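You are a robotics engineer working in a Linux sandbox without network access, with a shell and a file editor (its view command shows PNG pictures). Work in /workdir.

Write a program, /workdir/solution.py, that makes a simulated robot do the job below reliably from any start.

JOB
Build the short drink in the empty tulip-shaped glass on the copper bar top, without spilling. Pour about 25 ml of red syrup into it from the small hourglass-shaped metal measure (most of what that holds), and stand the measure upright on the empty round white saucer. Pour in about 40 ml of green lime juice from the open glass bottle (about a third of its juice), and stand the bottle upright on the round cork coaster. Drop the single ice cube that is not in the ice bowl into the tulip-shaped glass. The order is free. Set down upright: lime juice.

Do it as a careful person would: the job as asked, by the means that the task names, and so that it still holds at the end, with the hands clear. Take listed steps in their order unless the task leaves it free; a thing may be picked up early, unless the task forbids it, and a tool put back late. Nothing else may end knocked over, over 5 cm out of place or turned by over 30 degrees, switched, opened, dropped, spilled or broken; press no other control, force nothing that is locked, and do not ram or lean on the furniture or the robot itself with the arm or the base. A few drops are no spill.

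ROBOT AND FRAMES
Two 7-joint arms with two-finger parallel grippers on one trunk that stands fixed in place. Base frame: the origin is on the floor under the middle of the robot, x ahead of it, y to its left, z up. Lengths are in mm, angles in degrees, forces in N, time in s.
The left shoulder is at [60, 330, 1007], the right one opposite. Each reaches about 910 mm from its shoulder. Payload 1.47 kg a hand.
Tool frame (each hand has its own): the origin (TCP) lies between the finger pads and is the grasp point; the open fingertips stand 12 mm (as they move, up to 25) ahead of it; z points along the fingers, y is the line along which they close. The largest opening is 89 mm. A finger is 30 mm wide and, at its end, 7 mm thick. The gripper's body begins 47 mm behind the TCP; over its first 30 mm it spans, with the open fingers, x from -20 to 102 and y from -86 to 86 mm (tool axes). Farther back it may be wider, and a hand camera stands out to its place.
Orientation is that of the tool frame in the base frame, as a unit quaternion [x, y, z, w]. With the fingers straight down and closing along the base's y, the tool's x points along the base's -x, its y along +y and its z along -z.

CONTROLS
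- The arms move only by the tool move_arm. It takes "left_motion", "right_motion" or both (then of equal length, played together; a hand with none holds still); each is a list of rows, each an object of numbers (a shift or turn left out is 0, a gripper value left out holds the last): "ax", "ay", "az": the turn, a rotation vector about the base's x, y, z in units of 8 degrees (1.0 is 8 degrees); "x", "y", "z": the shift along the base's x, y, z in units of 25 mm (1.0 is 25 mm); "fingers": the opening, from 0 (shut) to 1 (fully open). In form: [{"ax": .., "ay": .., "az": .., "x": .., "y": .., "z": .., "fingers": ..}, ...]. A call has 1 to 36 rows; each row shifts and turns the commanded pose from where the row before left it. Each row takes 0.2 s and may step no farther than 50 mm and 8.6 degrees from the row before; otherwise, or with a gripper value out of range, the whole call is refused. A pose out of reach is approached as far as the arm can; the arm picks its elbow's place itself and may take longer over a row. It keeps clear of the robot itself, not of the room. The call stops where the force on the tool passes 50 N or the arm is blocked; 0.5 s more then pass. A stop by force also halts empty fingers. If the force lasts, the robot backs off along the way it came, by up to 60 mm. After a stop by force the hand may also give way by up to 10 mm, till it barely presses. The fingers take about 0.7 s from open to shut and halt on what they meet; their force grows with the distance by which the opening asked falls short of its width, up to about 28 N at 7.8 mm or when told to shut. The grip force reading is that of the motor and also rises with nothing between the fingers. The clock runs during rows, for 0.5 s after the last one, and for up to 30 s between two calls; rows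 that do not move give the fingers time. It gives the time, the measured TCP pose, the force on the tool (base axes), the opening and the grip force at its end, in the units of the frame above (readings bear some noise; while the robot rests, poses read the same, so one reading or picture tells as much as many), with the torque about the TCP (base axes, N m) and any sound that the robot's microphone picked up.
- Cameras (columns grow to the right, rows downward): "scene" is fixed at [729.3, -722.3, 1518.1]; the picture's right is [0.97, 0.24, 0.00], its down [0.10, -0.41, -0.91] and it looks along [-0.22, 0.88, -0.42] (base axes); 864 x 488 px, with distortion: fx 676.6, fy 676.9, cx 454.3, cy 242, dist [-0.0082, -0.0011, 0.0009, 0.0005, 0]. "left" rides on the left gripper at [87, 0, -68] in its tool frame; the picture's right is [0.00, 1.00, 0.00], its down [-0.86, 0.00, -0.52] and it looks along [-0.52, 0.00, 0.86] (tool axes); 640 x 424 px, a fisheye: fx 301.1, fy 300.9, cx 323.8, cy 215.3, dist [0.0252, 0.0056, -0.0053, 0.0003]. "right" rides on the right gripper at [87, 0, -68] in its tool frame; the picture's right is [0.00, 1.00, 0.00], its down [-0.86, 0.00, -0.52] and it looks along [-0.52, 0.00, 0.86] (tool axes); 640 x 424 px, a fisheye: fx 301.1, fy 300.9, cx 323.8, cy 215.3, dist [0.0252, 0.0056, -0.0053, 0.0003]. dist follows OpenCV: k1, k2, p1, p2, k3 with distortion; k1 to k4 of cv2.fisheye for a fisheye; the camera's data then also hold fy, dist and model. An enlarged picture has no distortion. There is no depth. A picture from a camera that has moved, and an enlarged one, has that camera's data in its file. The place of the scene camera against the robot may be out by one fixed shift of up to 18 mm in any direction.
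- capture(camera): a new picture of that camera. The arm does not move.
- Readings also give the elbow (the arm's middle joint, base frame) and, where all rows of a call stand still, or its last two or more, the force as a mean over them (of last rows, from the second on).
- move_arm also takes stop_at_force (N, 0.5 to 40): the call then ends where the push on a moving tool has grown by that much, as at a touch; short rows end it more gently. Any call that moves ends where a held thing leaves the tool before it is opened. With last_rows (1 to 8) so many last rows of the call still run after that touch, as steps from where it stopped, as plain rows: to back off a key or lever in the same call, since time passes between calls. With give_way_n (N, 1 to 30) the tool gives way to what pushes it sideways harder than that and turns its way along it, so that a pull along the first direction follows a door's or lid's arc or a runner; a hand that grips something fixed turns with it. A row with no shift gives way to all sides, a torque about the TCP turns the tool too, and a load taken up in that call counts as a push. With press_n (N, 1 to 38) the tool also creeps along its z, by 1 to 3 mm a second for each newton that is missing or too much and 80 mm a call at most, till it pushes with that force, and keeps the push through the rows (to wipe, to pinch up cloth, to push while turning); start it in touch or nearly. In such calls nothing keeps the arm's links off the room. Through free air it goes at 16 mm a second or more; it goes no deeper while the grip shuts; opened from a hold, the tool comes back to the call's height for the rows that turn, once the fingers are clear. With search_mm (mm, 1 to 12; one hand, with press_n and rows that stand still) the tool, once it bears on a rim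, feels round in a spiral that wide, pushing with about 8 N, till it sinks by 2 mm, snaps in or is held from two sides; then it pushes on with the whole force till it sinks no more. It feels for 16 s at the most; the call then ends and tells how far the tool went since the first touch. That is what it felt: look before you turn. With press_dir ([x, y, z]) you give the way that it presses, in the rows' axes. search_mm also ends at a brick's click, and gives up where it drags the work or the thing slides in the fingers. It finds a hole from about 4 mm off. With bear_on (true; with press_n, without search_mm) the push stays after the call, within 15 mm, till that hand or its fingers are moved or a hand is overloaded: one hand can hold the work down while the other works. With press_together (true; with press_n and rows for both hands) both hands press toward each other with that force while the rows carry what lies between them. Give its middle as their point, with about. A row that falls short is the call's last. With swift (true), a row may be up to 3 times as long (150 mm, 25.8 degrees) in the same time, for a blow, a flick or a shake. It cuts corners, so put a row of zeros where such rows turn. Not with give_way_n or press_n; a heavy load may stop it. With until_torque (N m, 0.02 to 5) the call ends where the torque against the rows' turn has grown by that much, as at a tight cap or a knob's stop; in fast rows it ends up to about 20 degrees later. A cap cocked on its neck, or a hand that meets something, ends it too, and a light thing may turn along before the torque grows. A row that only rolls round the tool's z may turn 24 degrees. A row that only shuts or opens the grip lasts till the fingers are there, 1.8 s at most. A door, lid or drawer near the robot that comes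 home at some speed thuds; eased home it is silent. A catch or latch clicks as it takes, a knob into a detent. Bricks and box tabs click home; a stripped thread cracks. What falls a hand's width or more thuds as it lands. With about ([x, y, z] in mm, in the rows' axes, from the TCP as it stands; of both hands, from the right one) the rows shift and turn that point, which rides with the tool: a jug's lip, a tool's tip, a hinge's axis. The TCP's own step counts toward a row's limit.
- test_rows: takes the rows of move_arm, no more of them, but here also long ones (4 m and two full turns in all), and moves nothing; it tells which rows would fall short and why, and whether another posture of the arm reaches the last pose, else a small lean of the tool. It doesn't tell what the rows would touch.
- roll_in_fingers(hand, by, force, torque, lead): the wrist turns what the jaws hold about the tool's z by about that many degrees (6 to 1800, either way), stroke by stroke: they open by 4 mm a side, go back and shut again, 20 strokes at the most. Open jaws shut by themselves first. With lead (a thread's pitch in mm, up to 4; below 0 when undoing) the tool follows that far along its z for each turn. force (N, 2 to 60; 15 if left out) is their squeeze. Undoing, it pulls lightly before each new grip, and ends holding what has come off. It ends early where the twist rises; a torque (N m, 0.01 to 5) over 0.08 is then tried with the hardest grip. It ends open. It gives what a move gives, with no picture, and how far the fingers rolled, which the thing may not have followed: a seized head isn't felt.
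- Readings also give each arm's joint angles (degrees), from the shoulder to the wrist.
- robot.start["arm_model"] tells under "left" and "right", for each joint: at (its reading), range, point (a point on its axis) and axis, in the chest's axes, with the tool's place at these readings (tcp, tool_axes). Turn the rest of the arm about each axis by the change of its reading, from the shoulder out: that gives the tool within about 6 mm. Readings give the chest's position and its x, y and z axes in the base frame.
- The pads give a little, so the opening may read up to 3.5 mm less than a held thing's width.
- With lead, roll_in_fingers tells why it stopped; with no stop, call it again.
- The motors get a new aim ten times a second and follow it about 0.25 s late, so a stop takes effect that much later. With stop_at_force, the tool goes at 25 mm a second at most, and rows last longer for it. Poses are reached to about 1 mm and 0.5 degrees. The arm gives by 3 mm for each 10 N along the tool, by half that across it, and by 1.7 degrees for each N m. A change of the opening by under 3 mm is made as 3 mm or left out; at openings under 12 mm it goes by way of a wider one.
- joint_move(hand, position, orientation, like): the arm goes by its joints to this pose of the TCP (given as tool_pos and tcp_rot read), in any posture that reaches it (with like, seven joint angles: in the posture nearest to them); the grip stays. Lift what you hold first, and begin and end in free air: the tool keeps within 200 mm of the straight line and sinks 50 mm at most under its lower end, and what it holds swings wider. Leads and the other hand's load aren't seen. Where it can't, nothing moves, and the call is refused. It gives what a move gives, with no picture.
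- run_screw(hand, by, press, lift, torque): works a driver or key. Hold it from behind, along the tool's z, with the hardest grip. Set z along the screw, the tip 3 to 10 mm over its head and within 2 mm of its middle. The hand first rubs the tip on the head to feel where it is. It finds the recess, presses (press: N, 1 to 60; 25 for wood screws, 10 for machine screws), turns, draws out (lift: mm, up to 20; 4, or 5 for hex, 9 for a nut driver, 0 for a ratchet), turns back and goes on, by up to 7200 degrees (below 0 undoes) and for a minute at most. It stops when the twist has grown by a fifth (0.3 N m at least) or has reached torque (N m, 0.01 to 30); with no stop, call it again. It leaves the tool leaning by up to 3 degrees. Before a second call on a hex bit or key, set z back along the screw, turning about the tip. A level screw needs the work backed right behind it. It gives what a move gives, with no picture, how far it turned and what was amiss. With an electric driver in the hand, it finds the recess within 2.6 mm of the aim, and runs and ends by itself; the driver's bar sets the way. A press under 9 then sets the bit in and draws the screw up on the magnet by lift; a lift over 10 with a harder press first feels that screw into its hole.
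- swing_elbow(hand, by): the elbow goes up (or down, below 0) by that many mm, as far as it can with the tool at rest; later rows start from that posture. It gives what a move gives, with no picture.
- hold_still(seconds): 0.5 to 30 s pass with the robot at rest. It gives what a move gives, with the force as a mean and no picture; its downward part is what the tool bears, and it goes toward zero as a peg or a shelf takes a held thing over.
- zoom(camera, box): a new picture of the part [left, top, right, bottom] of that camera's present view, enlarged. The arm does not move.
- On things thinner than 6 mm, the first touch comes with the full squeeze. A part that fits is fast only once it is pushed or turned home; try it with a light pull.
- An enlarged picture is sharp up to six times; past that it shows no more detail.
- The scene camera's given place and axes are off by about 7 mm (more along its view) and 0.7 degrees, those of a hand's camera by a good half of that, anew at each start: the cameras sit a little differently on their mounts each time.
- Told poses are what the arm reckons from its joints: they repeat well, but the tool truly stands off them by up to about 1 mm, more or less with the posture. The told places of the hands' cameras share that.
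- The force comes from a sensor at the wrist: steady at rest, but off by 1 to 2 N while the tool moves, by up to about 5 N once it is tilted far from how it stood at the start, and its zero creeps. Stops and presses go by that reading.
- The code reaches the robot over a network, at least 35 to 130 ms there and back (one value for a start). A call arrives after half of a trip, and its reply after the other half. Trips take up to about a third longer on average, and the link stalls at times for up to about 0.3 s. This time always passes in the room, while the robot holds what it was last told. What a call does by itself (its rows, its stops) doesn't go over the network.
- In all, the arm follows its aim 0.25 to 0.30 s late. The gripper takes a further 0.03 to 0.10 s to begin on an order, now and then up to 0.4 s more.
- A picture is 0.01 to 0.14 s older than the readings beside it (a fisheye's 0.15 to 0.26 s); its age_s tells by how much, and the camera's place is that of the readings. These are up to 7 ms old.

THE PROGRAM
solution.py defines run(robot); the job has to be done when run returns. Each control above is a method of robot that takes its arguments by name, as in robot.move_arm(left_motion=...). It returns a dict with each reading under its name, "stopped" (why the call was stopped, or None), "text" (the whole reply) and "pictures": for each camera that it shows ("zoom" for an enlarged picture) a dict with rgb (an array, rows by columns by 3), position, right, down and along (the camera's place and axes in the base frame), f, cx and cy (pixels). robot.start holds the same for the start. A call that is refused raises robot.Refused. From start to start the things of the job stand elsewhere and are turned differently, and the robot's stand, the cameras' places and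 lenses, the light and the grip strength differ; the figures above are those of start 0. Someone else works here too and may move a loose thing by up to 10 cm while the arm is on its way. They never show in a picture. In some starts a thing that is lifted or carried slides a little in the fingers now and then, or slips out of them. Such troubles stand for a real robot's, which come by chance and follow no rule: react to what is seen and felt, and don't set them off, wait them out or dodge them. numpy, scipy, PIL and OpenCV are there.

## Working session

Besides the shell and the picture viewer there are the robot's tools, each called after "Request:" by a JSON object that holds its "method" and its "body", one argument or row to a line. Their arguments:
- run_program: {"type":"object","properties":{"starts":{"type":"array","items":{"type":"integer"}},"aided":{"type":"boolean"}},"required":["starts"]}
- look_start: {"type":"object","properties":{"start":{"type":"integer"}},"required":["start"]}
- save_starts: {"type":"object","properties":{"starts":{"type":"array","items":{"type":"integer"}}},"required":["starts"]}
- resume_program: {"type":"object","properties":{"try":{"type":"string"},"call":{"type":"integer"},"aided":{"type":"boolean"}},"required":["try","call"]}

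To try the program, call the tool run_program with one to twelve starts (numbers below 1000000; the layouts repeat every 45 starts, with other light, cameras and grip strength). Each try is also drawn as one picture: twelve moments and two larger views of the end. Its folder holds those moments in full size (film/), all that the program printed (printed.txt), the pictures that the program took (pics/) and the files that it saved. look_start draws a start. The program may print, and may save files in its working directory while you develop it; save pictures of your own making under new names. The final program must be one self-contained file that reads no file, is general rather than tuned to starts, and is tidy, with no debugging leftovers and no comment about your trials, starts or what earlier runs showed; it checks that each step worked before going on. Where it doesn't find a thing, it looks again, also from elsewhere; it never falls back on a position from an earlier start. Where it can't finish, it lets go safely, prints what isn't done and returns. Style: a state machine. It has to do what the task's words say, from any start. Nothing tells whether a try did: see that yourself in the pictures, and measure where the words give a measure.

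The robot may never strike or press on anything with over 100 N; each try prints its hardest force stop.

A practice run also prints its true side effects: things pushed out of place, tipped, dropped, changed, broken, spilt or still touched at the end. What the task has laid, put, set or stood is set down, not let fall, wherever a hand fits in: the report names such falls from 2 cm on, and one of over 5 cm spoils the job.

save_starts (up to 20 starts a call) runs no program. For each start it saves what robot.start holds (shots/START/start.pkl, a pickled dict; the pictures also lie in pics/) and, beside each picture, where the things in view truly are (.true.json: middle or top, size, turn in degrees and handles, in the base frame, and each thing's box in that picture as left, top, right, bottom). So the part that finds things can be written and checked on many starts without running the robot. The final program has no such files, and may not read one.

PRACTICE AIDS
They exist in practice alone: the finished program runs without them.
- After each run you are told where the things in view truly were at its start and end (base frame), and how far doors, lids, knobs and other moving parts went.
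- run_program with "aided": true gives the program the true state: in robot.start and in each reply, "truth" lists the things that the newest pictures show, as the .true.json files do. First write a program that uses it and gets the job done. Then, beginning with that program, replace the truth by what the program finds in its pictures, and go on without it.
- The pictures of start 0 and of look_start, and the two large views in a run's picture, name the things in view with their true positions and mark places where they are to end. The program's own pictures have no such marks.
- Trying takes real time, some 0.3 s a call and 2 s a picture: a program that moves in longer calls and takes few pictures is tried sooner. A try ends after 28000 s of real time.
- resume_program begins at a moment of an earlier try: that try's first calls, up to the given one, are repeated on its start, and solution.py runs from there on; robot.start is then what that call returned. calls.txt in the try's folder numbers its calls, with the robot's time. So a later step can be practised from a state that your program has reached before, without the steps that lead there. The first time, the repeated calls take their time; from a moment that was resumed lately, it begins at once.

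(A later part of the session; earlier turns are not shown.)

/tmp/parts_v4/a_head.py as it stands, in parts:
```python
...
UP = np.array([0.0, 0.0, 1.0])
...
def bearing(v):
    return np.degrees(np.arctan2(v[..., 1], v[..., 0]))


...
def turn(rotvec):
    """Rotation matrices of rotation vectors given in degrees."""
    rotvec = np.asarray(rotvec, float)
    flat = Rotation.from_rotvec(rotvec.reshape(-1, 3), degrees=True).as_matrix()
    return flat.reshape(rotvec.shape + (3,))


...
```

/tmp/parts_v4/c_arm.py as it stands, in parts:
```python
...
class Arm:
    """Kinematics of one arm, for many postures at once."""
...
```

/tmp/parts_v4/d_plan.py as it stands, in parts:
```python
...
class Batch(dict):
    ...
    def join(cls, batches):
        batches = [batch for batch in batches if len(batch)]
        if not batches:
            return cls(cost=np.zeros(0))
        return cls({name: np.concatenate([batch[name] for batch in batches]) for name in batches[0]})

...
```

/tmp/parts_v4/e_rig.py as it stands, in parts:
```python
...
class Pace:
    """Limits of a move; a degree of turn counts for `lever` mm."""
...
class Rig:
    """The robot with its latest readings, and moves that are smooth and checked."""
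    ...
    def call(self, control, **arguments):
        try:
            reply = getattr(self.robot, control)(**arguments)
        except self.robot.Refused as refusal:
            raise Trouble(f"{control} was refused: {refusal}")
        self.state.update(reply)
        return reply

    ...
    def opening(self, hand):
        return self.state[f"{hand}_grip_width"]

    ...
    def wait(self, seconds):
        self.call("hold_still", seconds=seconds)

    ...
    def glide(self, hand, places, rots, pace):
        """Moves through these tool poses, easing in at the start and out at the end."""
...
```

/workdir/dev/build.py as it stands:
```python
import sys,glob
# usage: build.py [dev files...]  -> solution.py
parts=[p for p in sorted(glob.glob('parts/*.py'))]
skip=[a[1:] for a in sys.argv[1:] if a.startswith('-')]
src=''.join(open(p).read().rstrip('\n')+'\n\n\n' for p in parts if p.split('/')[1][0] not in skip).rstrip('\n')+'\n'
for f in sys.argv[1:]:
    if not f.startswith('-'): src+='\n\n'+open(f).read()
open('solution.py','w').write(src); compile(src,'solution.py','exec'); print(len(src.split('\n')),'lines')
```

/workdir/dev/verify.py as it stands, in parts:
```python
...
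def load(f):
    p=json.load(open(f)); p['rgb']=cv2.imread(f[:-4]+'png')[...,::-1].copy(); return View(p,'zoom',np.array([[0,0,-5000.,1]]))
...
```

Request:
{"method": "resume_program", "body": {
  "try": "074_start195",
  "call": 110,
  "aided": true
}}

```text
start 195: the program ran to its end; ended at 175 s after 1 calls; force stops 0; side effects: jigger is still touched; picture: runs/079_start195/film.png
truly, at the start (base frame, mm): spirit measure middle [612.0, 333.0, 984.0], turned 158.0 degrees; tulip glass middle [559.0, 95.0, 995.0], turned -157.0 degrees; saucer middle [756.0, 224.0, 950.0], turned 150.0 degrees; lime juice bottle middle [403.0, 16.0, 1025.0], turned 136.0 degrees; coaster middle [762.0, 26.0, 943.0], turned -73.0 degrees; ice cube middle [474.0, 114.0, 952.0], turned -111.0 degrees; mint sprig middle [438.0, 390.0, 1106.0], turned 64.0 degrees; nozzle cap middle [525.0, -288.0, 1113.0], turned 90.0 degrees; juice cup middle [472.0, -182.0, 975.0], turned 90.0 degrees; hibiscus syrup bottle middle [525.0, -288.0, 1021.0], turned 90.0 degrees; cocktail strainer middle [418.0, -271.0, 947.0], turned 90.0 degrees; long mocktail middle [438.0, 390.0, 1018.0], turned 90.0 degrees; tin lid middle [666.0, -156.0, 1085.0], turned 118.0 degrees; bottle cap middle [406.0, 516.0, 1106.0], turned 100.0 degrees; nozzle cap middle [489.0, 486.0, 1113.0], turned 90.0 degrees; tea tin middle [666.0, -156.0, 1015.0], turned 118.0 degrees
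truly, at the end (base frame, mm): spirit measure middle [578.0, 257.0, 1214.0], turned 140.0 degrees; tulip glass middle [559.0, 95.0, 995.0], turned -157.0 degrees; saucer middle [756.0, 224.0, 950.0], turned 150.0 degrees; lime juice bottle middle [403.0, 16.0, 1025.0], turned 136.0 degrees; coaster middle [762.0, 26.0, 943.0], turned -73.0 degrees; ice cube middle [474.0, 114.0, 952.0], turned -111.0 degrees; mint sprig middle [438.0, 390.0, 1106.0], turned 64.0 degrees; tin lid middle [627.0, 485.0, 1085.0], turned 59.0 degrees; nozzle cap middle [489.0, 486.0, 1113.0], turned 90.0 degrees; long mocktail middle [438.0, 390.0, 1018.0], turned 90.0 degrees; tea syrup bottle middle [489.0, 486.0, 1021.0], turned 90.0 degrees; tea tin middle [627.0, 485.0, 1015.0], turned 59.0 degrees; bottle cap middle [406.0, 516.0, 1106.0], turned 100.0 degrees; tea carafe middle [460.0, -660.0, 1065.0], turned 90.0 degrees; steel straw middle [435.0, -780.0, 1043.0], turned 108.0 degrees; steel straw middle [440.0, -788.0, 1043.0], turned -38.0 degrees
left 175.0 [ 570.1  253.4 1210.1] pitch 27.8 yaw 27.2 w 28.0 F 27.0
{'name': 'spirit measure', 'centre': [578.0, 257.0, 1214.0], 'size': [44.0, 42.0, 88.0], 'yaw': 140.0, 'tilt': 0, 'foot_top_z': [1170.0, 1258.0]} [7.5 0.4 5.9]
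```

Request:
{"method": "resume_program", "body": {
  "try": "074_start195",
  "call": 113,
  "aided": true
}}

```text
start 195: the program ran to its end; ended at 199 s after 1 calls; force stops 0; side effects: jigger is still touched; picture: runs/080_start195/film.png
truly, at the start (base frame, mm): spirit measure middle [612.0, 333.0, 984.0], turned 158.0 degrees; tulip glass middle [559.0, 95.0, 995.0], turned -157.0 degrees; saucer middle [756.0, 224.0, 950.0], turned 150.0 degrees; lime juice bottle middle [403.0, 16.0, 1025.0], turned 136.0 degrees; coaster middle [762.0, 26.0, 943.0], turned -73.0 degrees; ice cube middle [474.0, 114.0, 952.0], turned -111.0 degrees; mint sprig middle [438.0, 390.0, 1106.0], turned 64.0 degrees; nozzle cap middle [525.0, -288.0, 1113.0], turned 90.0 degrees; juice cup middle [472.0, -182.0, 975.0], turned 90.0 degrees; hibiscus syrup bottle middle [525.0, -288.0, 1021.0], turned 90.0 degrees; cocktail strainer middle [418.0, -271.0, 947.0], turned 90.0 degrees; long mocktail middle [438.0, 390.0, 1018.0], turned 90.0 degrees; tin lid middle [666.0, -156.0, 1085.0], turned 118.0 degrees; bottle cap middle [406.0, 516.0, 1106.0], turned 100.0 degrees; nozzle cap middle [489.0, 486.0, 1113.0], turned 90.0 degrees; tea tin middle [666.0, -156.0, 1015.0], turned 118.0 degrees
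truly, at the end (base frame, mm): spirit measure middle [539.0, 97.0, 1104.0], turned 105.0 degrees; tulip glass middle [559.0, 95.0, 995.0], turned -157.0 degrees; saucer middle [756.0, 224.0, 950.0], turned 150.0 degrees; lime juice bottle middle [403.0, 16.0, 1025.0], turned 136.0 degrees; coaster middle [762.0, 26.0, 943.0], turned -73.0 degrees; ice cube middle [474.0, 114.0, 952.0], turned -111.0 degrees; tin lid middle [666.0, -156.0, 1085.0], turned 118.0 degrees; mint sprig middle [438.0, 390.0, 1106.0], turned 64.0 degrees; tea tin middle [666.0, -156.0, 1015.0], turned 118.0 degrees; juice cup middle [472.0, -182.0, 975.0], turned 90.0 degrees; long mocktail middle [438.0, 390.0, 1018.0], turned 90.0 degrees; tea carafe middle [460.0, -660.0, 1065.0], turned 90.0 degrees; steel straw middle [435.0, -780.0, 1043.0], turned 108.0 degrees; steel straw middle [440.0, -788.0, 1043.0], turned -38.0 degrees; steel straw middle [415.0, -810.0, 1044.0], turned -144.0 degrees; shaker top middle [450.0, -535.0, 1004.0], turned 90.0 degrees
left 198.4 [ 529.5   98.8 1100.2] pitch 27.7 yaw -8.1 w 28.0 F 26.9
{'name': 'spirit measure', 'centre': [539.0, 97.0, 1104.0], 'size': [44.0, 42.0, 88.0], 'yaw': 105.0, 'tilt': 0, 'foot_top_z': [1060.0, 1148.0]} [7.9 0.5 6.8]
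```

```bash
cd /workdir && cp dev/solution_clean_v4.py solution.py; ls runs/07[89]*/pics runs/080*/pics; python3 - <<'E'
import cv2,glob,numpy as np
ims=[cv2.imread(sorted(glob.glob(f'runs/{r}_start195/pics/*left.png'))[-1]) for r in ('078','079','080')]
cv2.imwrite('view/a.png',np.hstack([cv2.resize(i[80:424,150:490],None,fx=1.5,fy=1.5) for i in ims]))
E
```

```text
runs/078_start195/pics:
129_left.json
129_left.png

runs/079_start195/pics:
134_left.json
134_left.png

runs/080_start195/pics:
140_left.json
140_left.png
```

View /workdir/view/a.png

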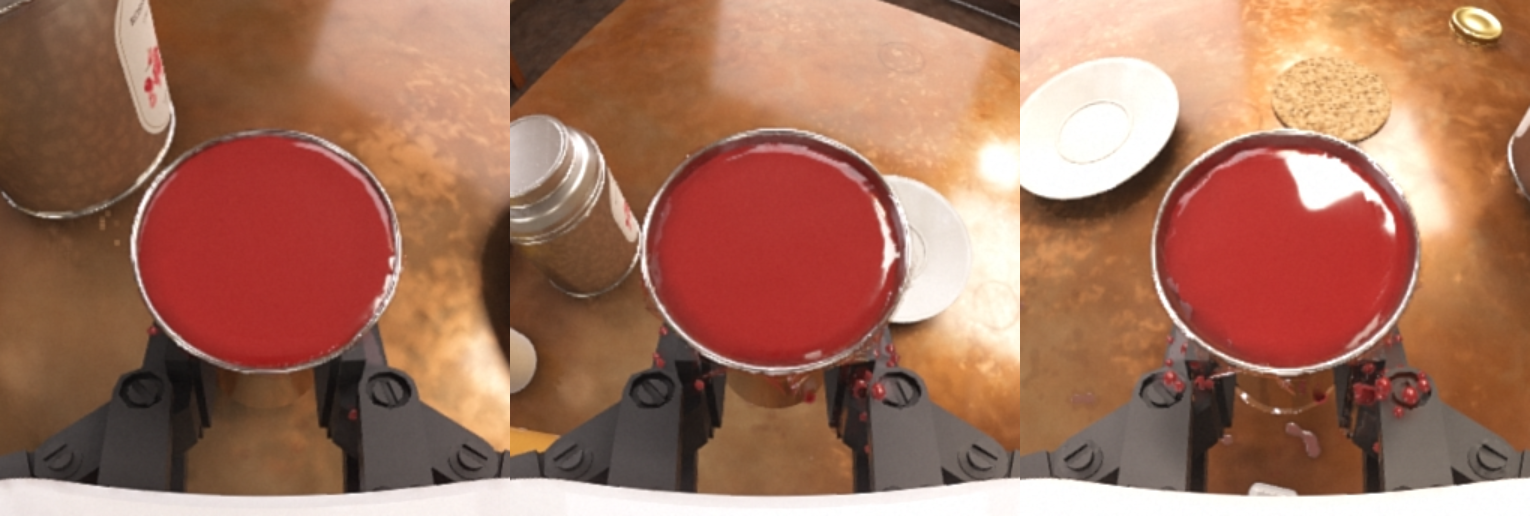

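```bash
cd /workdir && for d in runs/0{32,33,37,38,39,40,41,42,49,50,52,53,54,56,57,58,59,60,61,62,63,64,67,68,69}_*; do echo "== $d $(ls $d | tr '\n' ' ' | cut -c1-150) $(tail -1 $d/calls.txt)"; head -c 500 $d/printed.txt; done 2>/dev/null | cut -c1-260; cat dev/x_lift.py dev/x_lift2.py | cut -c1-220
```

```text
== runs/032_start14 calls.txt film film.png heights143.npy log.txt pics plan143.pkl printed.txt shots.pkl solution.py  252 406.4 s zoom
Setback in state POUR: the drink does not show.
Setback in state RECOVER: no place to put the bottle aside.
Setback in state RECOVER: no place to put the bottle aside.
Setback in state RECOVER: no place to put the bottle aside.
Setback in state RECOVER: no place to put the bottle aside.
Setback in state RECOVER: no place to put the bottle aside.
Setback in state RECOVER: no place to put the bottle aside.
Not done: pouring from the bottle, getting the cube to the glass, getting the bottle to the == runs/033_start14 calls.txt exp.pkl film film.png log.txt pics printed.txt solution.py  255 458.0 s zoom
== runs/037_start21 calls.txt film film.png log.txt pics printed.txt solution.py  115 171.8 s capture
Traceback (most recent call last):
  File "solution.py", line 1881, in run
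    show(robot.start); show(robot.capture(camera=hand))
                       ~~~~^^^^^^^^^^^^^^^^^^^^^^^^^^^^
  File "solution.py", line 1878, in show
    p=np.array(r[hand+'_tool_pos']); R=Rotation.from_qu== runs/038_start21 calls.txt film film.png log.txt pics printed.txt solution.py  119 174.6 s move_arm
== runs/039_start21 calls.txt film film.png joints.pkl log.txt pics printed.txt shots.pkl solution.py  108 129.9 s hold_still
Traceback (most recent call last):
  File "solution.py", line 1982, in run
    job.run(); log('END', job.to_pour, job.to_stand); EXTRA(job)
    ~~~~~~~^^
  File "solution.py", line 1692, in run
    state = getattr(self, state.name.lower())()
  File "solution.py", line 1891, in <lamb== runs/040_start21 calls.txt film film.png joints.pkl log.txt pics plan107.pkl printed.txt shots.pkl snaps.pkl solution.py  130 175.0 s move_arm
== runs/041_start21 calls.txt film film.png joints.pkl log.txt pics plan107.pkl printed.txt shots.pkl snaps.pkl solution.py  129 173.2 s move_arm
== runs/042_start21 calls.txt film film.png joints.pkl log.txt pics plan107.pkl printed.txt shots.pkl snaps.pkl solution.py  195 397.0 s move_arm
== runs/049_start82 calls.txt film film.png heights302.npy heights407.npy joints.pkl log.txt pics plan302.pkl plan407.pkl printed.txt shots.pkl snaps.pkl solution.py  441 732.9 s joint_move
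Setback in state TAKE: the cube is not seen where it was.
Setback in state DELIVER: the cube slipped in the fingers.
== runs/050_start82 calls.txt film film.png joints.pkl log.txt pics printed.txt shots.pkl snaps.pkl solution.py  328 537.4 s capture
== runs/052_start108 calls.txt film film.png heights96.npy joints.pkl log.txt pics plan96.pkl printed.txt shots.pkl snaps.pkl solution.py  276 481.4 s joint_move
== runs/053_start108 calls.txt film film.png pics printed.txt solution.py state.pkl  181 303.4 s zoom
clock: 303.3
left_tool_pos: [444.6, 81.5, 1150.3]
left_tcp_rot: [0.825, 0.04, 0.564, -0.028]
left_wrist_force: [-0.7, 0.4, -2.5]
left_moment: [-0.06, -0.01, -0.1]
left_grip_width: 70.4
left_gripper_force: 27.9
left_joint angles: [98.8, -4.0, -31.7, 120.8, 100.4, -66.7, -68.4]
left_elbow: [83.9, 302.0, 1302.1]
right_tool_pos: [504.5, -660.4, 1371.1]
right_tcp_rot: [0.844, -0.259, 0.449, 0.136]
right_wrist_force: [0.0, -0.1, -0.4]
right_moment: [-0.02, -0.01, 0.01]
right_grip_width: 88.7
right_gri== runs/054_start108 calls.txt film film.png pics printed.txt solution.py state.pkl  182 308.4 s zoom
clock: 308.3
left_tool_pos: [746.3, 14.1, 1157.0]
left_tcp_rot: [0.781, -0.269, 0.535, 0.175]
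left_wrist_force: [-1.0, 0.0, -2.9]
left_moment: [-0.01, -0.06, 0.05]
left_grip_width: 70.0
left_gripper_force: 26.5
left_joint angles: [-3.1, 53.0, 76.1, 44.5, 118.1, -39.0, -173.0]
left_elbow: [303.9, 292.0, 1173.1]
left hand out of reach, approached as far as the arm can: row 21 (row 21: joint 7 at its end (1 is at the shoulder); short by 17.0 mm and 2.0 degrees)
right_tool_pos: [504.3, -660.8, 1371.== runs/056_start108 calls.txt film film.png log.txt pics printed.txt s0.png s1.png s2.png s3.png s4.png s5.png snaps.pkl solution.py  133 187.7 s zoom
ml 26.5
== runs/057_start108 calls.txt film film.png log.txt pics printed.txt s0.png s1.png s2.png snaps.pkl solution.py  127 184.2 s zoom
ml 27.4
== runs/058_start108 calls.txt film film.png log.txt pics printed.txt s0.png s1.png s2.png snaps.pkl solution.py  129 188.5 s zoom
ml 26.8
== runs/059_start108 calls.txt film film.png log.txt pics printed.txt s0.png s1.png s2.png snaps.pkl solution.py  129 188.4 s zoom
ml 24.6
== runs/060_start108 calls.txt film film.png log.txt pics printed.txt s0.png s1.png s2.png s3.png s4.png s5.png s6.png snaps.pkl solution.py  122 148.0 s zoom
around clock 120.5 tilt 0 w 52.7 {}
closed clock 123.0 tilt 0 w 28.6 {}
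glide clock 125.5 tilt 1 w 28.6 {}
glide clock 131.1 tilt 0 w 28.6 {}
glide clock 137.2 tilt 0 w 28.6 {}
glide clock 139.2 tilt 0 w 28.6 {}
waited clock 147.9 tilt 0 w 28.6 {}
== runs/061_start108 calls.txt film film.png log.txt pics printed.txt s0.png s1.png s2.png snaps.pkl solution.py  122 150.0 s zoom
waited clock 143.2 tilt 0 w 27.5 {}
== runs/062_start108 calls.txt film film.png log.txt pics printed.txt s0.png s1.png s2.png snaps.pkl solution.py  122 163.2 s zoom
waited clock 157.1 tilt 0 w 27.9 {}
== runs/063_start108 calls.txt film film.png log.txt pics printed.txt s0.png s1.png s2.png snaps.pkl solution.py  122 145.1 s zoom
waited clock 138.3 tilt 7 w 28.6 {}
== runs/064_start108 calls.txt film film.png log.txt pics printed.txt s0.png s1.png s2.png snaps.pkl solution.py  134 150.1 s zoom
pitch [25.7] foot [[-31.7   0.   20.5]]
before 124.4 tilt 0 off [0.6 0.1 0.2] w 27.9 F 27.4 at [687.  14. 977.]
glide 127.0 tilt 0 off [ 0.4  0.3 -0.4] w 27.9 F 27.2 at [ 687.   14. 1003.]
pitch [25.7] foot [[-31.7   0.   20.5]]
before 129.3 tilt 0 off [ 0.4  0.4 -0.3] w 27.9 F 27.1 at [ 687.   14. 1003.]
glide 133.0 tilt 0 off [0.6 0.4 0.1] w 27.9 F 27.2 at [ 656.   35. 1096.]
glide 137.5 tilt 0 off [0.3 0.  0.5] w 27.9 F 26.7 at [ 437.   28. 1096.]
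glide 139.6 tilt 0 off [-0.1 -0.5  0. ] w 27.== runs/067_start119 calls.txt film film.png log.txt pics printed.txt solution.py  111 151.8 s capture
Traceback (most recent call last):
  File "solution.py", line 1079, in run
    rig.fingers(hand, *np.arange(w + 9.0, w - 9.0, -3.2), 0.0, 0.0); peek('closed')
                                                                     ~~~~^^^^^^^^^^
  File "solution.py", line 1069, in peek== runs/068_start119 calls.txt film film.png log.txt pics printed.txt solution.py  130 190.5 s move_arm
== runs/069_start119 calls.txt film film.png log.txt pics printed.txt solution.py  119 172.7 s capture
import pickle, json
np.set_printoptions(precision=1, suppress=True, linewidth=200)
def run(robot):
    V = json.load(open('/workdir/dev/variant.json')); hand = V['hand']
    s0 = pickle.load(open('/workdir/shots/0/start.pkl', 'rb'))
    robot.start = {**s0, **robot.hold_still(seconds=0.5)}
    Arm.__init__ = lambda *a: None
    rig = Rig(robot); foot = on_table(V['foot']); log = open('log.txt', 'w')
    def peek(tag):
        r = rig.call('capture', camera=hand); t = [t for t in r['truth'] if t['name'] == 'spirit measure']
        p, R = rig.pose(hand)
        if t: print(tag, 't%.1f' % rig.state['clock'], 'tilt', t[0]['tilt'], 'mid', (t[0]['centre']-p)@R-mid[0], 'w %.1f F %.0f' % (rig.opening(hand), rig.state[hand+'_gripper_force']), 'force', np.array(rig.state[hand+'
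    yaw = bearing(rig.pose(hand)[1][:, 1]) + 90.0; mid = [0]
    for pitch, lowest, ahead in V['grips']:
        rot = tool_axes(yaw, pitch); up = tool_axes(0.0, pitch)[2]
        height = lowest + min(15.0 / (up[0] + 1e-6), (fingertip(27.0) - ahead) / (1e-6 - up[2]))
        place = foot + height * UP - ahead * rot[:, 2]; mid[0] = (foot + 44 * UP - place) @ rot
        print('grip', pitch, lowest, ahead, place, file=log)
        rig.glide(hand, [place + 90 * UP - 25 * heading(yaw)], [rot], CAREFUL)
        rig.glide(hand, [place], [rot], CAREFUL)
        w = V.get('width', 27.0)
        rig.fingers(hand, *np.arange(w + 9.0, w - 9.0, -3.2), 0.0, 0.0); peek('closed')
        for by in V['lifts']:
            rig.shift(hand, np.array(by, float), BRIMFUL); peek(f'moved {by}')
        for s in V['waits']: rig.wait(s); peek('waited')
        rig.glide(hand, [place + 5 * UP], [rot], BRIMFUL); rig.lower(hand, place, rot); rig.fingers(hand, w + 3, w + 7, 66, 66); peek('released')
        t = [t for t in rig.state['truth'] if t['name'] == 'spirit measure'][0]; foot = on_table(t['centre'][:2])
        rig.glide(hand, [place + 90 * UP - 25 * heading(yaw)], [rot], CAREFUL)
import pickle, json
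np.set_printoptions(precision=1, suppress=True, linewidth=200)
def run(robot):
    V = json.load(open('/workdir/dev/variant.json')); hand = V['hand']
    s0 = pickle.load(open('/workdir/shots/0/start.pkl', 'rb'))
    robot.start = {**s0, **robot.start}
    Arm.__init__ = lambda *a: None
    rig = Rig(robot); foot = on_table(V['foot']); log = open('log.txt', 'w')
    place, rot = rig.pose(hand); mid = (foot + 44 * UP - place) @ rot
    def peek(tag):
        r = rig.call('capture', camera=hand); t = [t for t in r['truth'] if t['name'] == 'spirit measure']
        p, R = rig.pose(hand)
        if t: print(tag, 't%.1f' % rig.state['clock'], 'tilt', t[0]['tilt'], 'mid', (t[0]['centre']-p)@R-mid, 'w %.1f F %.0f' % (rig.opening(hand), rig.state[hand+'_gripper_force']), 'force', np.array(rig.state[hand+'_wr
    for by in V['lifts']:
        rig.shift(hand, np.array(by, float), BRIMFUL); peek(f'moved {by}')
    for s in V['waits']: rig.wait(s); peek('waited')
```

```bash
cd /workdir && cat > dev/x_slosh.py <<'E'
import pickle, json
np.set_printoptions(precision=1, suppress=True, linewidth=200)
def run(robot):
    V = json.load(open('/workdir/dev/variant.json')); hand = V['hand']
    s0 = pickle.load(open('/workdir/shots/0/start.pkl', 'rb'))
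    robot.start = {**s0, **robot.start}
    Arm.__init__ = lambda *a: None
    rig = Rig(robot); n = [0]
    place, rot = rig.pose(hand); yaw = bearing(rot[:, 1]) + 90.0
    foot = np.array(V['foot'], float); local = (foot - place) @ rot
    def pose(dx, dy, dz, dyaw=0.0):
        r = turn(dyaw * UP) @ rot
        return foot + [dx, dy, dz] - r @ local, r
    def peek(tag):
        rig.wait(0.5)
        r = rig.call('zoom', camera=hand, box=V['box']); im = r['pictures']['zoom']['rgb'][..., ::-1].copy()
        cv2.imwrite('s%02d.png' % n[0], im); n[0] += 1
        t = [t for t in r.get('truth', []) if t['name'] == 'spirit measure']
        print(n[0] - 1, tag, 't%.1f' % rig.state['clock'], 'tilt', t and t[0]['tilt'], 'w %.1f' % rig.opening(hand))
    peek('first')
    for step in V['steps']:
        if step[0] == 'wait': rig.wait(step[1])
        else:
            for p in step[1:]:
                a, b = pose(*p); rig.glide(hand, [a], [b], Pace(*step[0]))
        peek(str(step))
E
cat > dev/variant.json <<'E'
{"hand":"left","foot":[613,332,965],"box":[215,145,435,365],"steps":[["wait",25],["wait",25],
[[30,12,5],[0,0,200],[0,0,0]],[[30,12,5],[0,-80,0],[0,0,0]],[[30,12,5],[0,0,0,-25],[0,0,0]],[[30,12,5],[0,0,200],[0,0,0]],[[30,12,5],[0,-80,0],[0,0,0]],
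[[80,60,5],[0,0,200],[0,0,0]],[[80,60,5],[0,-80,0],[0,0,0]]]}
E
python3 dev/build.py -i dev/x_slosh.py
```

```text
1606 lines
```

Request:
{"method": "resume_program", "body": {
  "try": "074_start195",
  "call": 107,
  "aided": true
}}

```text
start 195: the program ran to its end; ended at 337 s after 40 calls; force stops 0; side effects: spilled 3 ml or g; jigger is still touched; something was spilt; picture: runs/081_start195/film.png
truly, at the start (base frame, mm): spirit measure middle [612.0, 333.0, 984.0], turned 158.0 degrees; tulip glass middle [559.0, 95.0, 995.0], turned -157.0 degrees; saucer middle [756.0, 224.0, 950.0], turned 150.0 degrees; lime juice bottle middle [403.0, 16.0, 1025.0], turned 136.0 degrees; coaster middle [762.0, 26.0, 943.0], turned -73.0 degrees; ice cube middle [474.0, 114.0, 952.0], turned -111.0 degrees; mint sprig middle [438.0, 390.0, 1106.0], turned 64.0 degrees; nozzle cap middle [525.0, -288.0, 1113.0], turned 90.0 degrees; juice cup middle [472.0, -182.0, 975.0], turned 90.0 degrees; hibiscus syrup bottle middle [525.0, -288.0, 1021.0], turned 90.0 degrees; cocktail strainer middle [418.0, -271.0, 947.0], turned 90.0 degrees; long mocktail middle [438.0, 390.0, 1018.0], turned 90.0 degrees; tin lid middle [666.0, -156.0, 1085.0], turned 118.0 degrees; bottle cap middle [406.0, 516.0, 1106.0], turned 100.0 degrees; nozzle cap middle [489.0, 486.0, 1113.0], turned 90.0 degrees; tea tin middle [666.0, -156.0, 1015.0], turned 118.0 degrees
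truly, at the end (base frame, mm): spirit measure middle [612.0, 332.0, 1007.0], turned 156.0 degrees; tulip glass middle [559.0, 95.0, 995.0], turned -157.0 degrees; saucer middle [756.0, 224.0, 950.0], turned 150.0 degrees; lime juice bottle middle [403.0, 16.0, 1025.0], turned 136.0 degrees; coaster middle [762.0, 26.0, 943.0], turned -73.0 degrees; ice cube middle [474.0, 114.0, 952.0], turned -111.0 degrees; tea tin middle [627.0, 485.0, 1015.0], turned 59.0 degrees; long mocktail middle [438.0, 390.0, 1018.0], turned 90.0 degrees; tin lid middle [627.0, 485.0, 1085.0], turned 59.0 degrees; tea syrup bottle middle [489.0, 486.0, 1021.0], turned 90.0 degrees; mint sprig middle [438.0, 390.0, 1106.0], turned 64.0 degrees; nozzle cap middle [489.0, 486.0, 1113.0], turned 90.0 degrees; glass bottle middle [406.0, 516.0, 1025.0], turned 100.0 degrees; bottle cap middle [406.0, 516.0, 1106.0], turned 100.0 degrees; garnish plate middle [531.0, 643.0, 951.0], turned 92.0 degrees; lime middle [495.0, 641.0, 968.0], turned 93.0 degrees
0 first t151.4 tilt 0 w 28.0
1 ['wait', 25] t178.2 tilt 0 w 28.0
2 ['wait', 25] t204.9 tilt 0 w 28.0
3 [[30, 12, 5], [0, 0, 200], [0, 0, 0]] t237.3 tilt 0 w 27.6
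4 [[30, 12, 5], [0, -80, 0], [0, 0, 0]] t252.5 tilt 3 w 25.9
5 [[30, 12, 5], [0, 0, 0, -25], [0, 0, 0]] t269.3 tilt 2 w 25.9
6 [[30, 12, 5], [0, 0, 200], [0, 0, 0]] t301.6 tilt 2 w 25.9
7 [[30, 12, 5], [0, -80, 0], [0, 0, 0]] t316.8 tilt 6 w 25.9
8 [[80, 60, 5], [0, 0, 200], [0, 0, 0]] t328.4 tilt 6 w 25.9
9 [[80, 60, 5], [0, -80, 0], [0, 0, 0]] t336.7 tilt 8 w 25.5
```

```bash
cd /workdir && cat > /tmp/ms.py <<'E'
import cv2,glob,numpy as np,sys
rows=[]
for r in sys.argv[1:]:
    ims=[cv2.resize(cv2.imread(f),(300,300),interpolation=cv2.INTER_AREA) for f in sorted(glob.glob(f'/workdir/runs/{r}_*/s??.png'))]
    for i,im in enumerate(ims): cv2.putText(im,f'{r}:{i}',(4,16),0,0.6,(255,255,0),2)
    ims+=[np.zeros_like(ims[0])]*(-len(ims)%5); rows+=[np.hstack(ims[i:i+5]) for i in range(0,len(ims),5)]
cv2.imwrite('/workdir/view/a.png',np.vstack(rows))
E
python3 /tmp/ms.py 081
```

```text
(no output)
```

View /workdir/view/a.png

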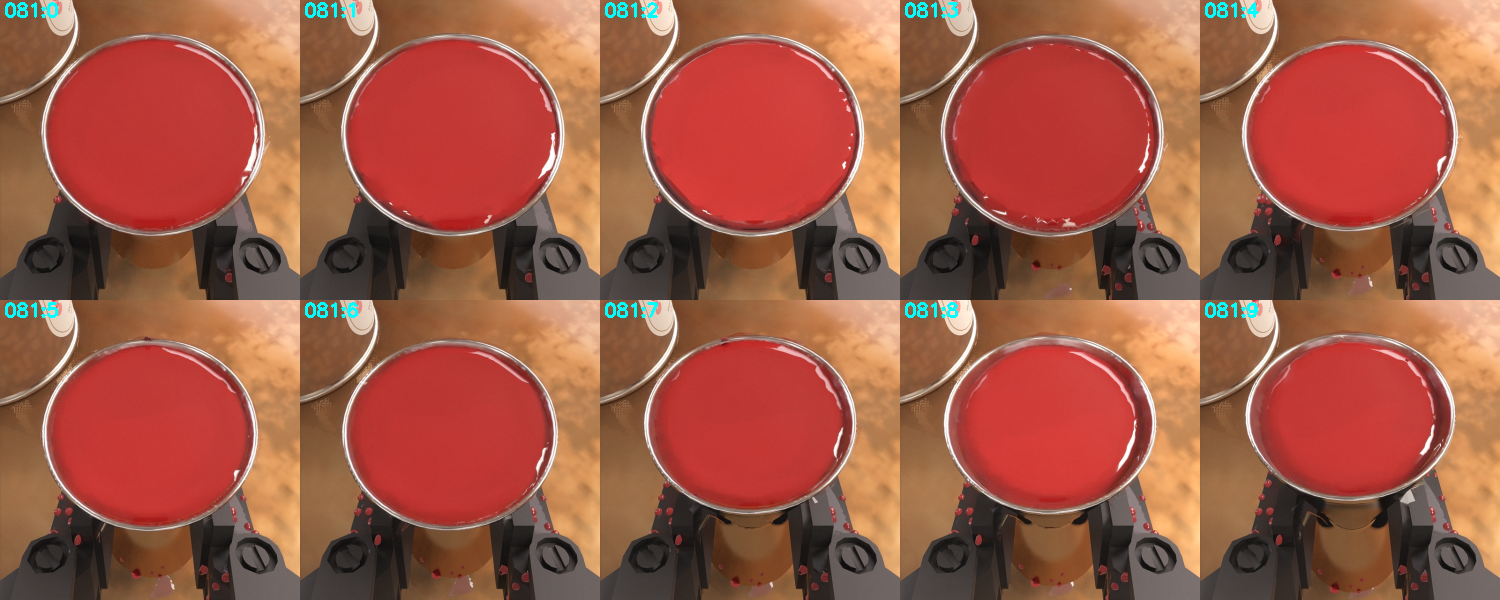

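```bash
cd /workdir && cat > dev/variant.json <<'E'
{"hand":"left","foot":[613,332,965],"box":[215,145,435,365],"steps":[
[[150,120,5],[0,0,200]],[[150,120,5],[0,0,0]],[[100,60,5],[0,-80,0]],[[100,60,5],[0,0,0]],[[30,12,5],[0,-80,0]],[[30,12,5],[0,0,0]],[[30,12,5],[0,0,200]],[[30,12,5],[0,0,0]],["wait",3]]}
E
```

```text
(no output)
```

Request:
{"method": "resume_program", "body": {
  "try": "074_start195",
  "call": 107,
  "aided": true
}}

```text
start 195: the program ran to its end; ended at 226 s after 31 calls; force stops 0; side effects: spilled 4 ml or g; jigger is still touched; something was spilt; picture: runs/082_start195/film.png
truly, at the start (base frame, mm): spirit measure middle [612.0, 333.0, 984.0], turned 158.0 degrees; tulip glass middle [559.0, 95.0, 995.0], turned -157.0 degrees; saucer middle [756.0, 224.0, 950.0], turned 150.0 degrees; lime juice bottle middle [403.0, 16.0, 1025.0], turned 136.0 degrees; coaster middle [762.0, 26.0, 943.0], turned -73.0 degrees; ice cube middle [474.0, 114.0, 952.0], turned -111.0 degrees; mint sprig middle [438.0, 390.0, 1106.0], turned 64.0 degrees; nozzle cap middle [525.0, -288.0, 1113.0], turned 90.0 degrees; juice cup middle [472.0, -182.0, 975.0], turned 90.0 degrees; hibiscus syrup bottle middle [525.0, -288.0, 1021.0], turned 90.0 degrees; cocktail strainer middle [418.0, -271.0, 947.0], turned 90.0 degrees; long mocktail middle [438.0, 390.0, 1018.0], turned 90.0 degrees; tin lid middle [666.0, -156.0, 1085.0], turned 118.0 degrees; bottle cap middle [406.0, 516.0, 1106.0], turned 100.0 degrees; nozzle cap middle [489.0, 486.0, 1113.0], turned 90.0 degrees; tea tin middle [666.0, -156.0, 1015.0], turned 118.0 degrees
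truly, at the end (base frame, mm): spirit measure middle [612.0, 332.0, 1007.0], turned 156.0 degrees; tulip glass middle [559.0, 95.0, 995.0], turned -157.0 degrees; saucer middle [756.0, 224.0, 950.0], turned 150.0 degrees; lime juice bottle middle [403.0, 16.0, 1025.0], turned 136.0 degrees; coaster middle [762.0, 26.0, 943.0], turned -73.0 degrees; ice cube middle [474.0, 114.0, 952.0], turned -111.0 degrees; tea tin middle [627.0, 485.0, 1015.0], turned 59.0 degrees; long mocktail middle [438.0, 390.0, 1018.0], turned 90.0 degrees; tin lid middle [627.0, 485.0, 1085.0], turned 59.0 degrees; tea syrup bottle middle [489.0, 486.0, 1021.0], turned 90.0 degrees; mint sprig middle [438.0, 390.0, 1106.0], turned 64.0 degrees; nozzle cap middle [489.0, 486.0, 1113.0], turned 90.0 degrees; glass bottle middle [406.0, 516.0, 1025.0], turned 100.0 degrees; bottle cap middle [406.0, 516.0, 1106.0], turned 100.0 degrees; garnish plate middle [531.0, 643.0, 951.0], turned 92.0 degrees; lime middle [495.0, 641.0, 968.0], turned 93.0 degrees
0 first t151.4 tilt 0 w 28.0
1 [[150, 120, 5], [0, 0, 200]] t156.4 tilt 0 w 28.0
2 [[150, 120, 5], [0, 0, 0]] t161.4 tilt 2 w 26.2
3 [[100, 60, 5], [0, -80, 0]] t166.1 tilt 1 w 26.2
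4 [[100, 60, 5], [0, 0, 0]] t170.9 tilt 4 w 25.9
5 [[30, 12, 5], [0, -80, 0]] t179.1 tilt 4 w 25.9
6 [[30, 12, 5], [0, 0, 0]] t187.3 tilt 4 w 25.9
7 [[30, 12, 5], [0, 0, 200]] t204.0 tilt 9 w 25.5
8 [[30, 12, 5], [0, 0, 0]] t220.8 tilt 9 w 25.5
9 ['wait', 3] t225.6 tilt 9 w 25.5
```

```bash
cd /workdir && cat > dev/variant.json <<'E'
{"hand":"left","foot":[613,332,965],"box":[215,145,435,365],"steps":[
[[30,12,5],[0,-80,0]],[[30,12,5],[0,0,0]],[[30,12,5],[0,0,0,-25]],[[30,12,5],[0,0,0]],[[12,12,5],[0,0,100]],[[12,12,5],[0,0,0]],[[30,12,5],[0,0,200]],[[30,12,5],[0,0,0]],["wait",3]]}
E
```

```text
(no output)
```

Request:
{"method": "resume_program", "body": {
  "try": "074_start195",
  "call": 107,
  "aided": true
}}

```text
start 195: the program ran to its end; ended at 255 s after 33 calls; force stops 0; side effects: spilled 3 ml or g; jigger is still touched; something was spilt; picture: runs/083_start195/film.png
truly, at the start (base frame, mm): spirit measure middle [612.0, 333.0, 984.0], turned 158.0 degrees; tulip glass middle [559.0, 95.0, 995.0], turned -157.0 degrees; saucer middle [756.0, 224.0, 950.0], turned 150.0 degrees; lime juice bottle middle [403.0, 16.0, 1025.0], turned 136.0 degrees; coaster middle [762.0, 26.0, 943.0], turned -73.0 degrees; ice cube middle [474.0, 114.0, 952.0], turned -111.0 degrees; mint sprig middle [438.0, 390.0, 1106.0], turned 64.0 degrees; nozzle cap middle [525.0, -288.0, 1113.0], turned 90.0 degrees; juice cup middle [472.0, -182.0, 975.0], turned 90.0 degrees; hibiscus syrup bottle middle [525.0, -288.0, 1021.0], turned 90.0 degrees; cocktail strainer middle [418.0, -271.0, 947.0], turned 90.0 degrees; long mocktail middle [438.0, 390.0, 1018.0], turned 90.0 degrees; tin lid middle [666.0, -156.0, 1085.0], turned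 118.0 degrees; bottle cap middle [406.0, 516.0, 1106.0], turned 100.0 degrees; nozzle cap middle [489.0, 486.0, 1113.0], turned 90.0 degrees; tea tin middle [666.0, -156.0, 1015.0], turned 118.0 degrees
truly, at the end (base frame, mm): spirit measure middle [612.0, 332.0, 1007.0], turned 156.0 degrees; tulip glass middle [559.0, 95.0, 995.0], turned -157.0 degrees; saucer middle [756.0, 224.0, 950.0], turned 150.0 degrees; lime juice bottle middle [403.0, 16.0, 1025.0], turned 136.0 degrees; coaster middle [762.0, 26.0, 943.0], turned -73.0 degrees; ice cube middle [474.0, 114.0, 952.0], turned -111.0 degrees; tea tin middle [627.0, 485.0, 1015.0], turned 59.0 degrees; long mocktail middle [438.0, 390.0, 1018.0], turned 90.0 degrees; tin lid middle [627.0, 485.0, 1085.0], turned 59.0 degrees; tea syrup bottle middle [489.0, 486.0, 1021.0], turned 90.0 degrees; mint sprig middle [438.0, 390.0, 1106.0], turned 64.0 degrees; nozzle cap middle [489.0, 486.0, 1113.0], turned 90.0 degrees; glass bottle middle [406.0, 516.0, 1025.0], turned 100.0 degrees; bottle cap middle [406.0, 516.0, 1106.0], turned 100.0 degrees; garnish plate middle [531.0, 643.0, 951.0], turned 92.0 degrees; lime middle [495.0, 641.0, 968.0], turned 93.0 degrees
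0 first t151.4 tilt 0 w 28.0
1 [[30, 12, 5], [0, -80, 0]] t159.6 tilt 0 w 28.0
2 [[30, 12, 5], [0, 0, 0]] t167.8 tilt 0 w 28.0
3 [[30, 12, 5], [0, 0, 0, -25]] t176.8 tilt 3 w 25.9
4 [[30, 12, 5], [0, 0, 0]] t185.8 tilt 6 w 25.9
5 [[12, 12, 5], [0, 0, 100]] t200.9 tilt 6 w 25.9
6 [[12, 12, 5], [0, 0, 0]] t216.1 tilt 6 w 25.9
7 [[30, 12, 5], [0, 0, 200]] t232.9 tilt 6 w 25.9
8 [[30, 12, 5], [0, 0, 0]] t249.7 tilt 8 w 25.5
9 ['wait', 3] t254.5 tilt 8 w 25.5
```

```bash
cd /workdir && python3 /tmp/ms.py 082 083
```

```text
(no output)
```

View /workdir/view/a.png

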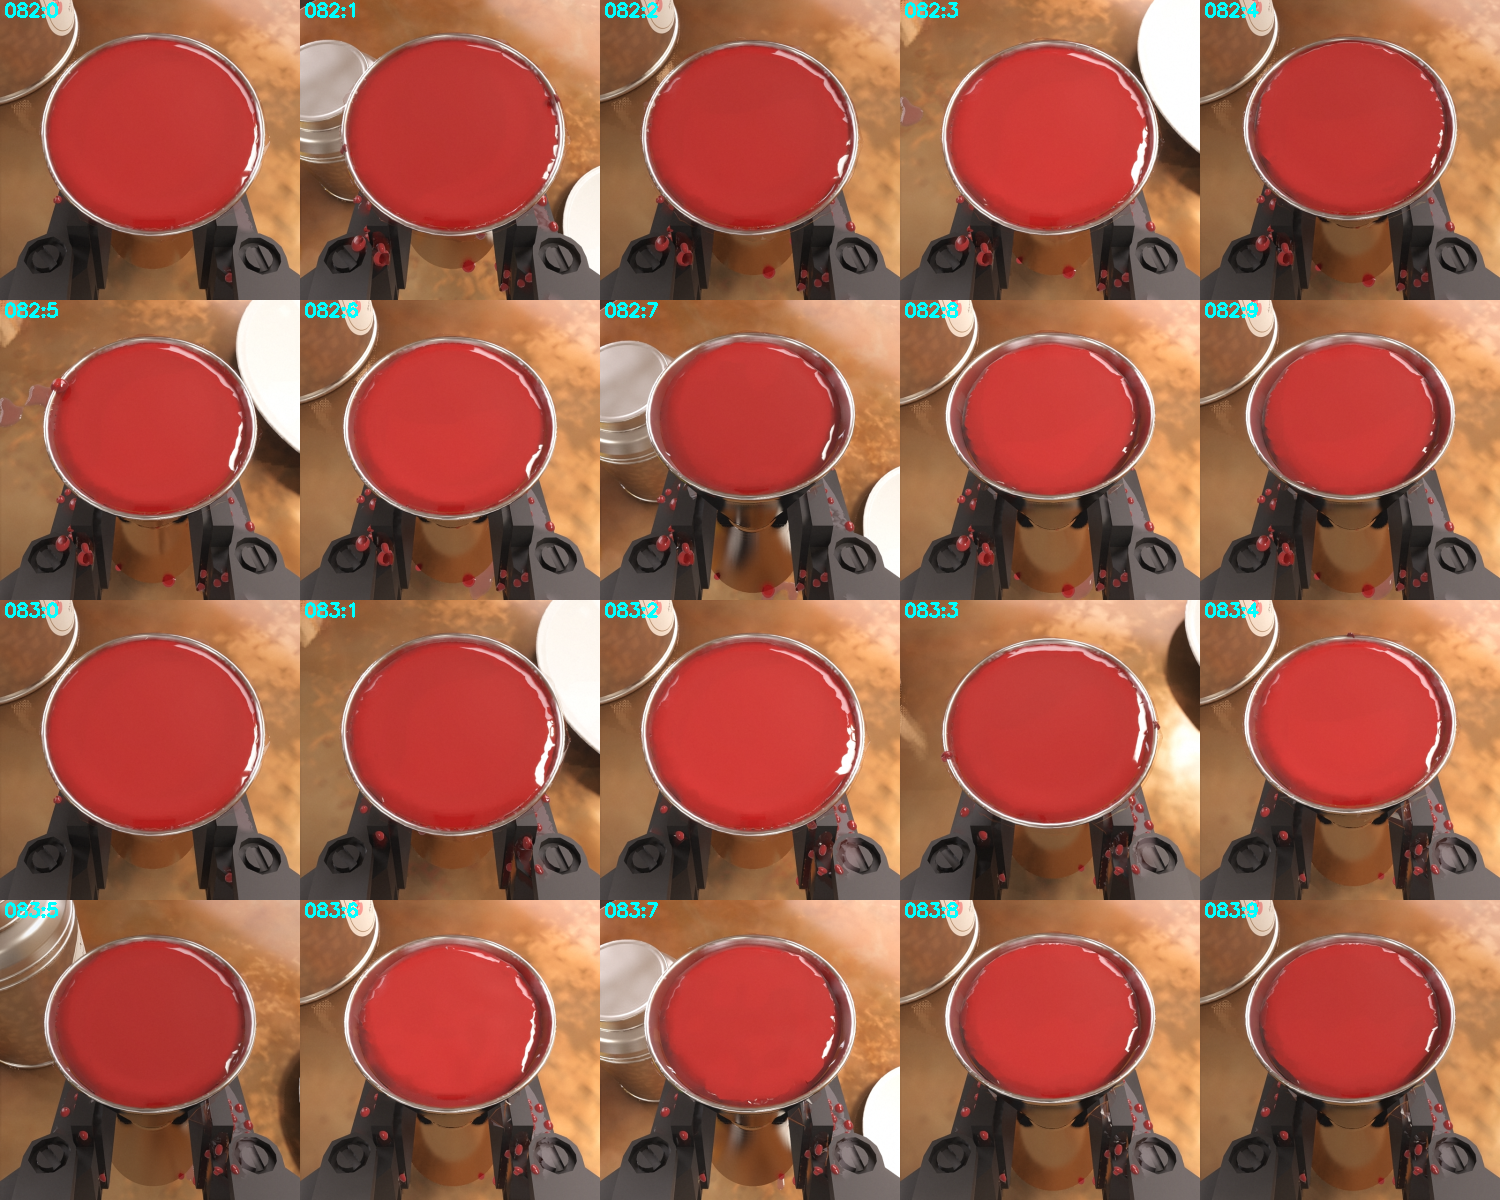

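```bash
cd /workdir && cat > /tmp/lv.py <<'E'
import cv2,glob,numpy as np,sys
from scipy import ndimage
def level(f):
    im=cv2.imread(f).astype(np.float32); L=np.log(cv2.GaussianBlur(im,(0,0),1.5)+12)
    H,W=L.shape[:2]; red=L[...,2]-L[...,1]
    ref=np.median(L[H//2-80:H//2,W//2-60:W//2+60].reshape(-1,3),0)
    m=(np.abs(L-ref).max(-1)<0.22)
    lab=ndimage.label(ndimage.binary_opening(m,iterations=2))[0]; m=lab==lab[H//2-40,W//2]
    cnt=max(cv2.findContours(m.astype(np.uint8),0,1)[0],key=len); hull=cv2.convexHull(cnt); x,y,w,h=cv2.boundingRect(hull)
    # rim: outermost of "red or dark red or bright" along the middle rows
    cy=y+h//2; prof=L[cy-12:cy+12].mean(0); g=prof[:,0]
    left=x-45+np.argmax(g[x-45:x]); right=x+w+np.argmax(g[x+w:x+w+45])
    return w,right-left,cv2.contourArea(hull)
for r in sys.argv[1:]:
    out=[]
    for f in sorted(glob.glob(f'/workdir/runs/{r}_*/s??.png')):
        w,R,a=level(f); out.append('%d/%d=%.1fmm'%(w,R,(21.2/21.6-w/R)/0.021))
    print(r,' '.join(out))
E
python3 /tmp/lv.py 081 082 083; python3 - <<'E'
import cv2,numpy as np
fs=['081_start195/s00','081_start195/s02','081_start195/s03','082_start195/s01','083_start195/s01','083_start195/s02']
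ims=[cv2.imread(f'/workdir/runs/{f}.png') for f in fs]; print(ims[0].shape)
ims=[cv2.resize(i[50:540,70:580],(510,490)) for i in ims]
cv2.imwrite('/workdir/view/a.png',np.vstack([np.hstack(ims[:3]),np.hstack(ims[3:])]))
E
```

```text
081 441/450=0.1mm 445/462=0.9mm 434/462=2.0mm 429/462=2.5mm 422/447=1.8mm 419/447=2.1mm 418/446=2.1mm 401/440=3.3mm 368/440=6.9mm 359/438=7.7mm
082 441/463=1.4mm 448/462=0.6mm 428/448=1.2mm 420/448=2.1mm 396/443=4.2mm 402/442=3.4mm 401/442=3.5mm 356/433=7.6mm 359/437=7.6mm 359/437=7.6mm
083 441/450=0.1mm 417/463=3.8mm 425/463=3.0mm 412/450=3.1mm 387/439=4.8mm 394/438=3.9mm 366/440=7.1mm 361/438=7.5mm 365/436=6.9mm 365/436=6.9mm
(640, 640, 3)
```

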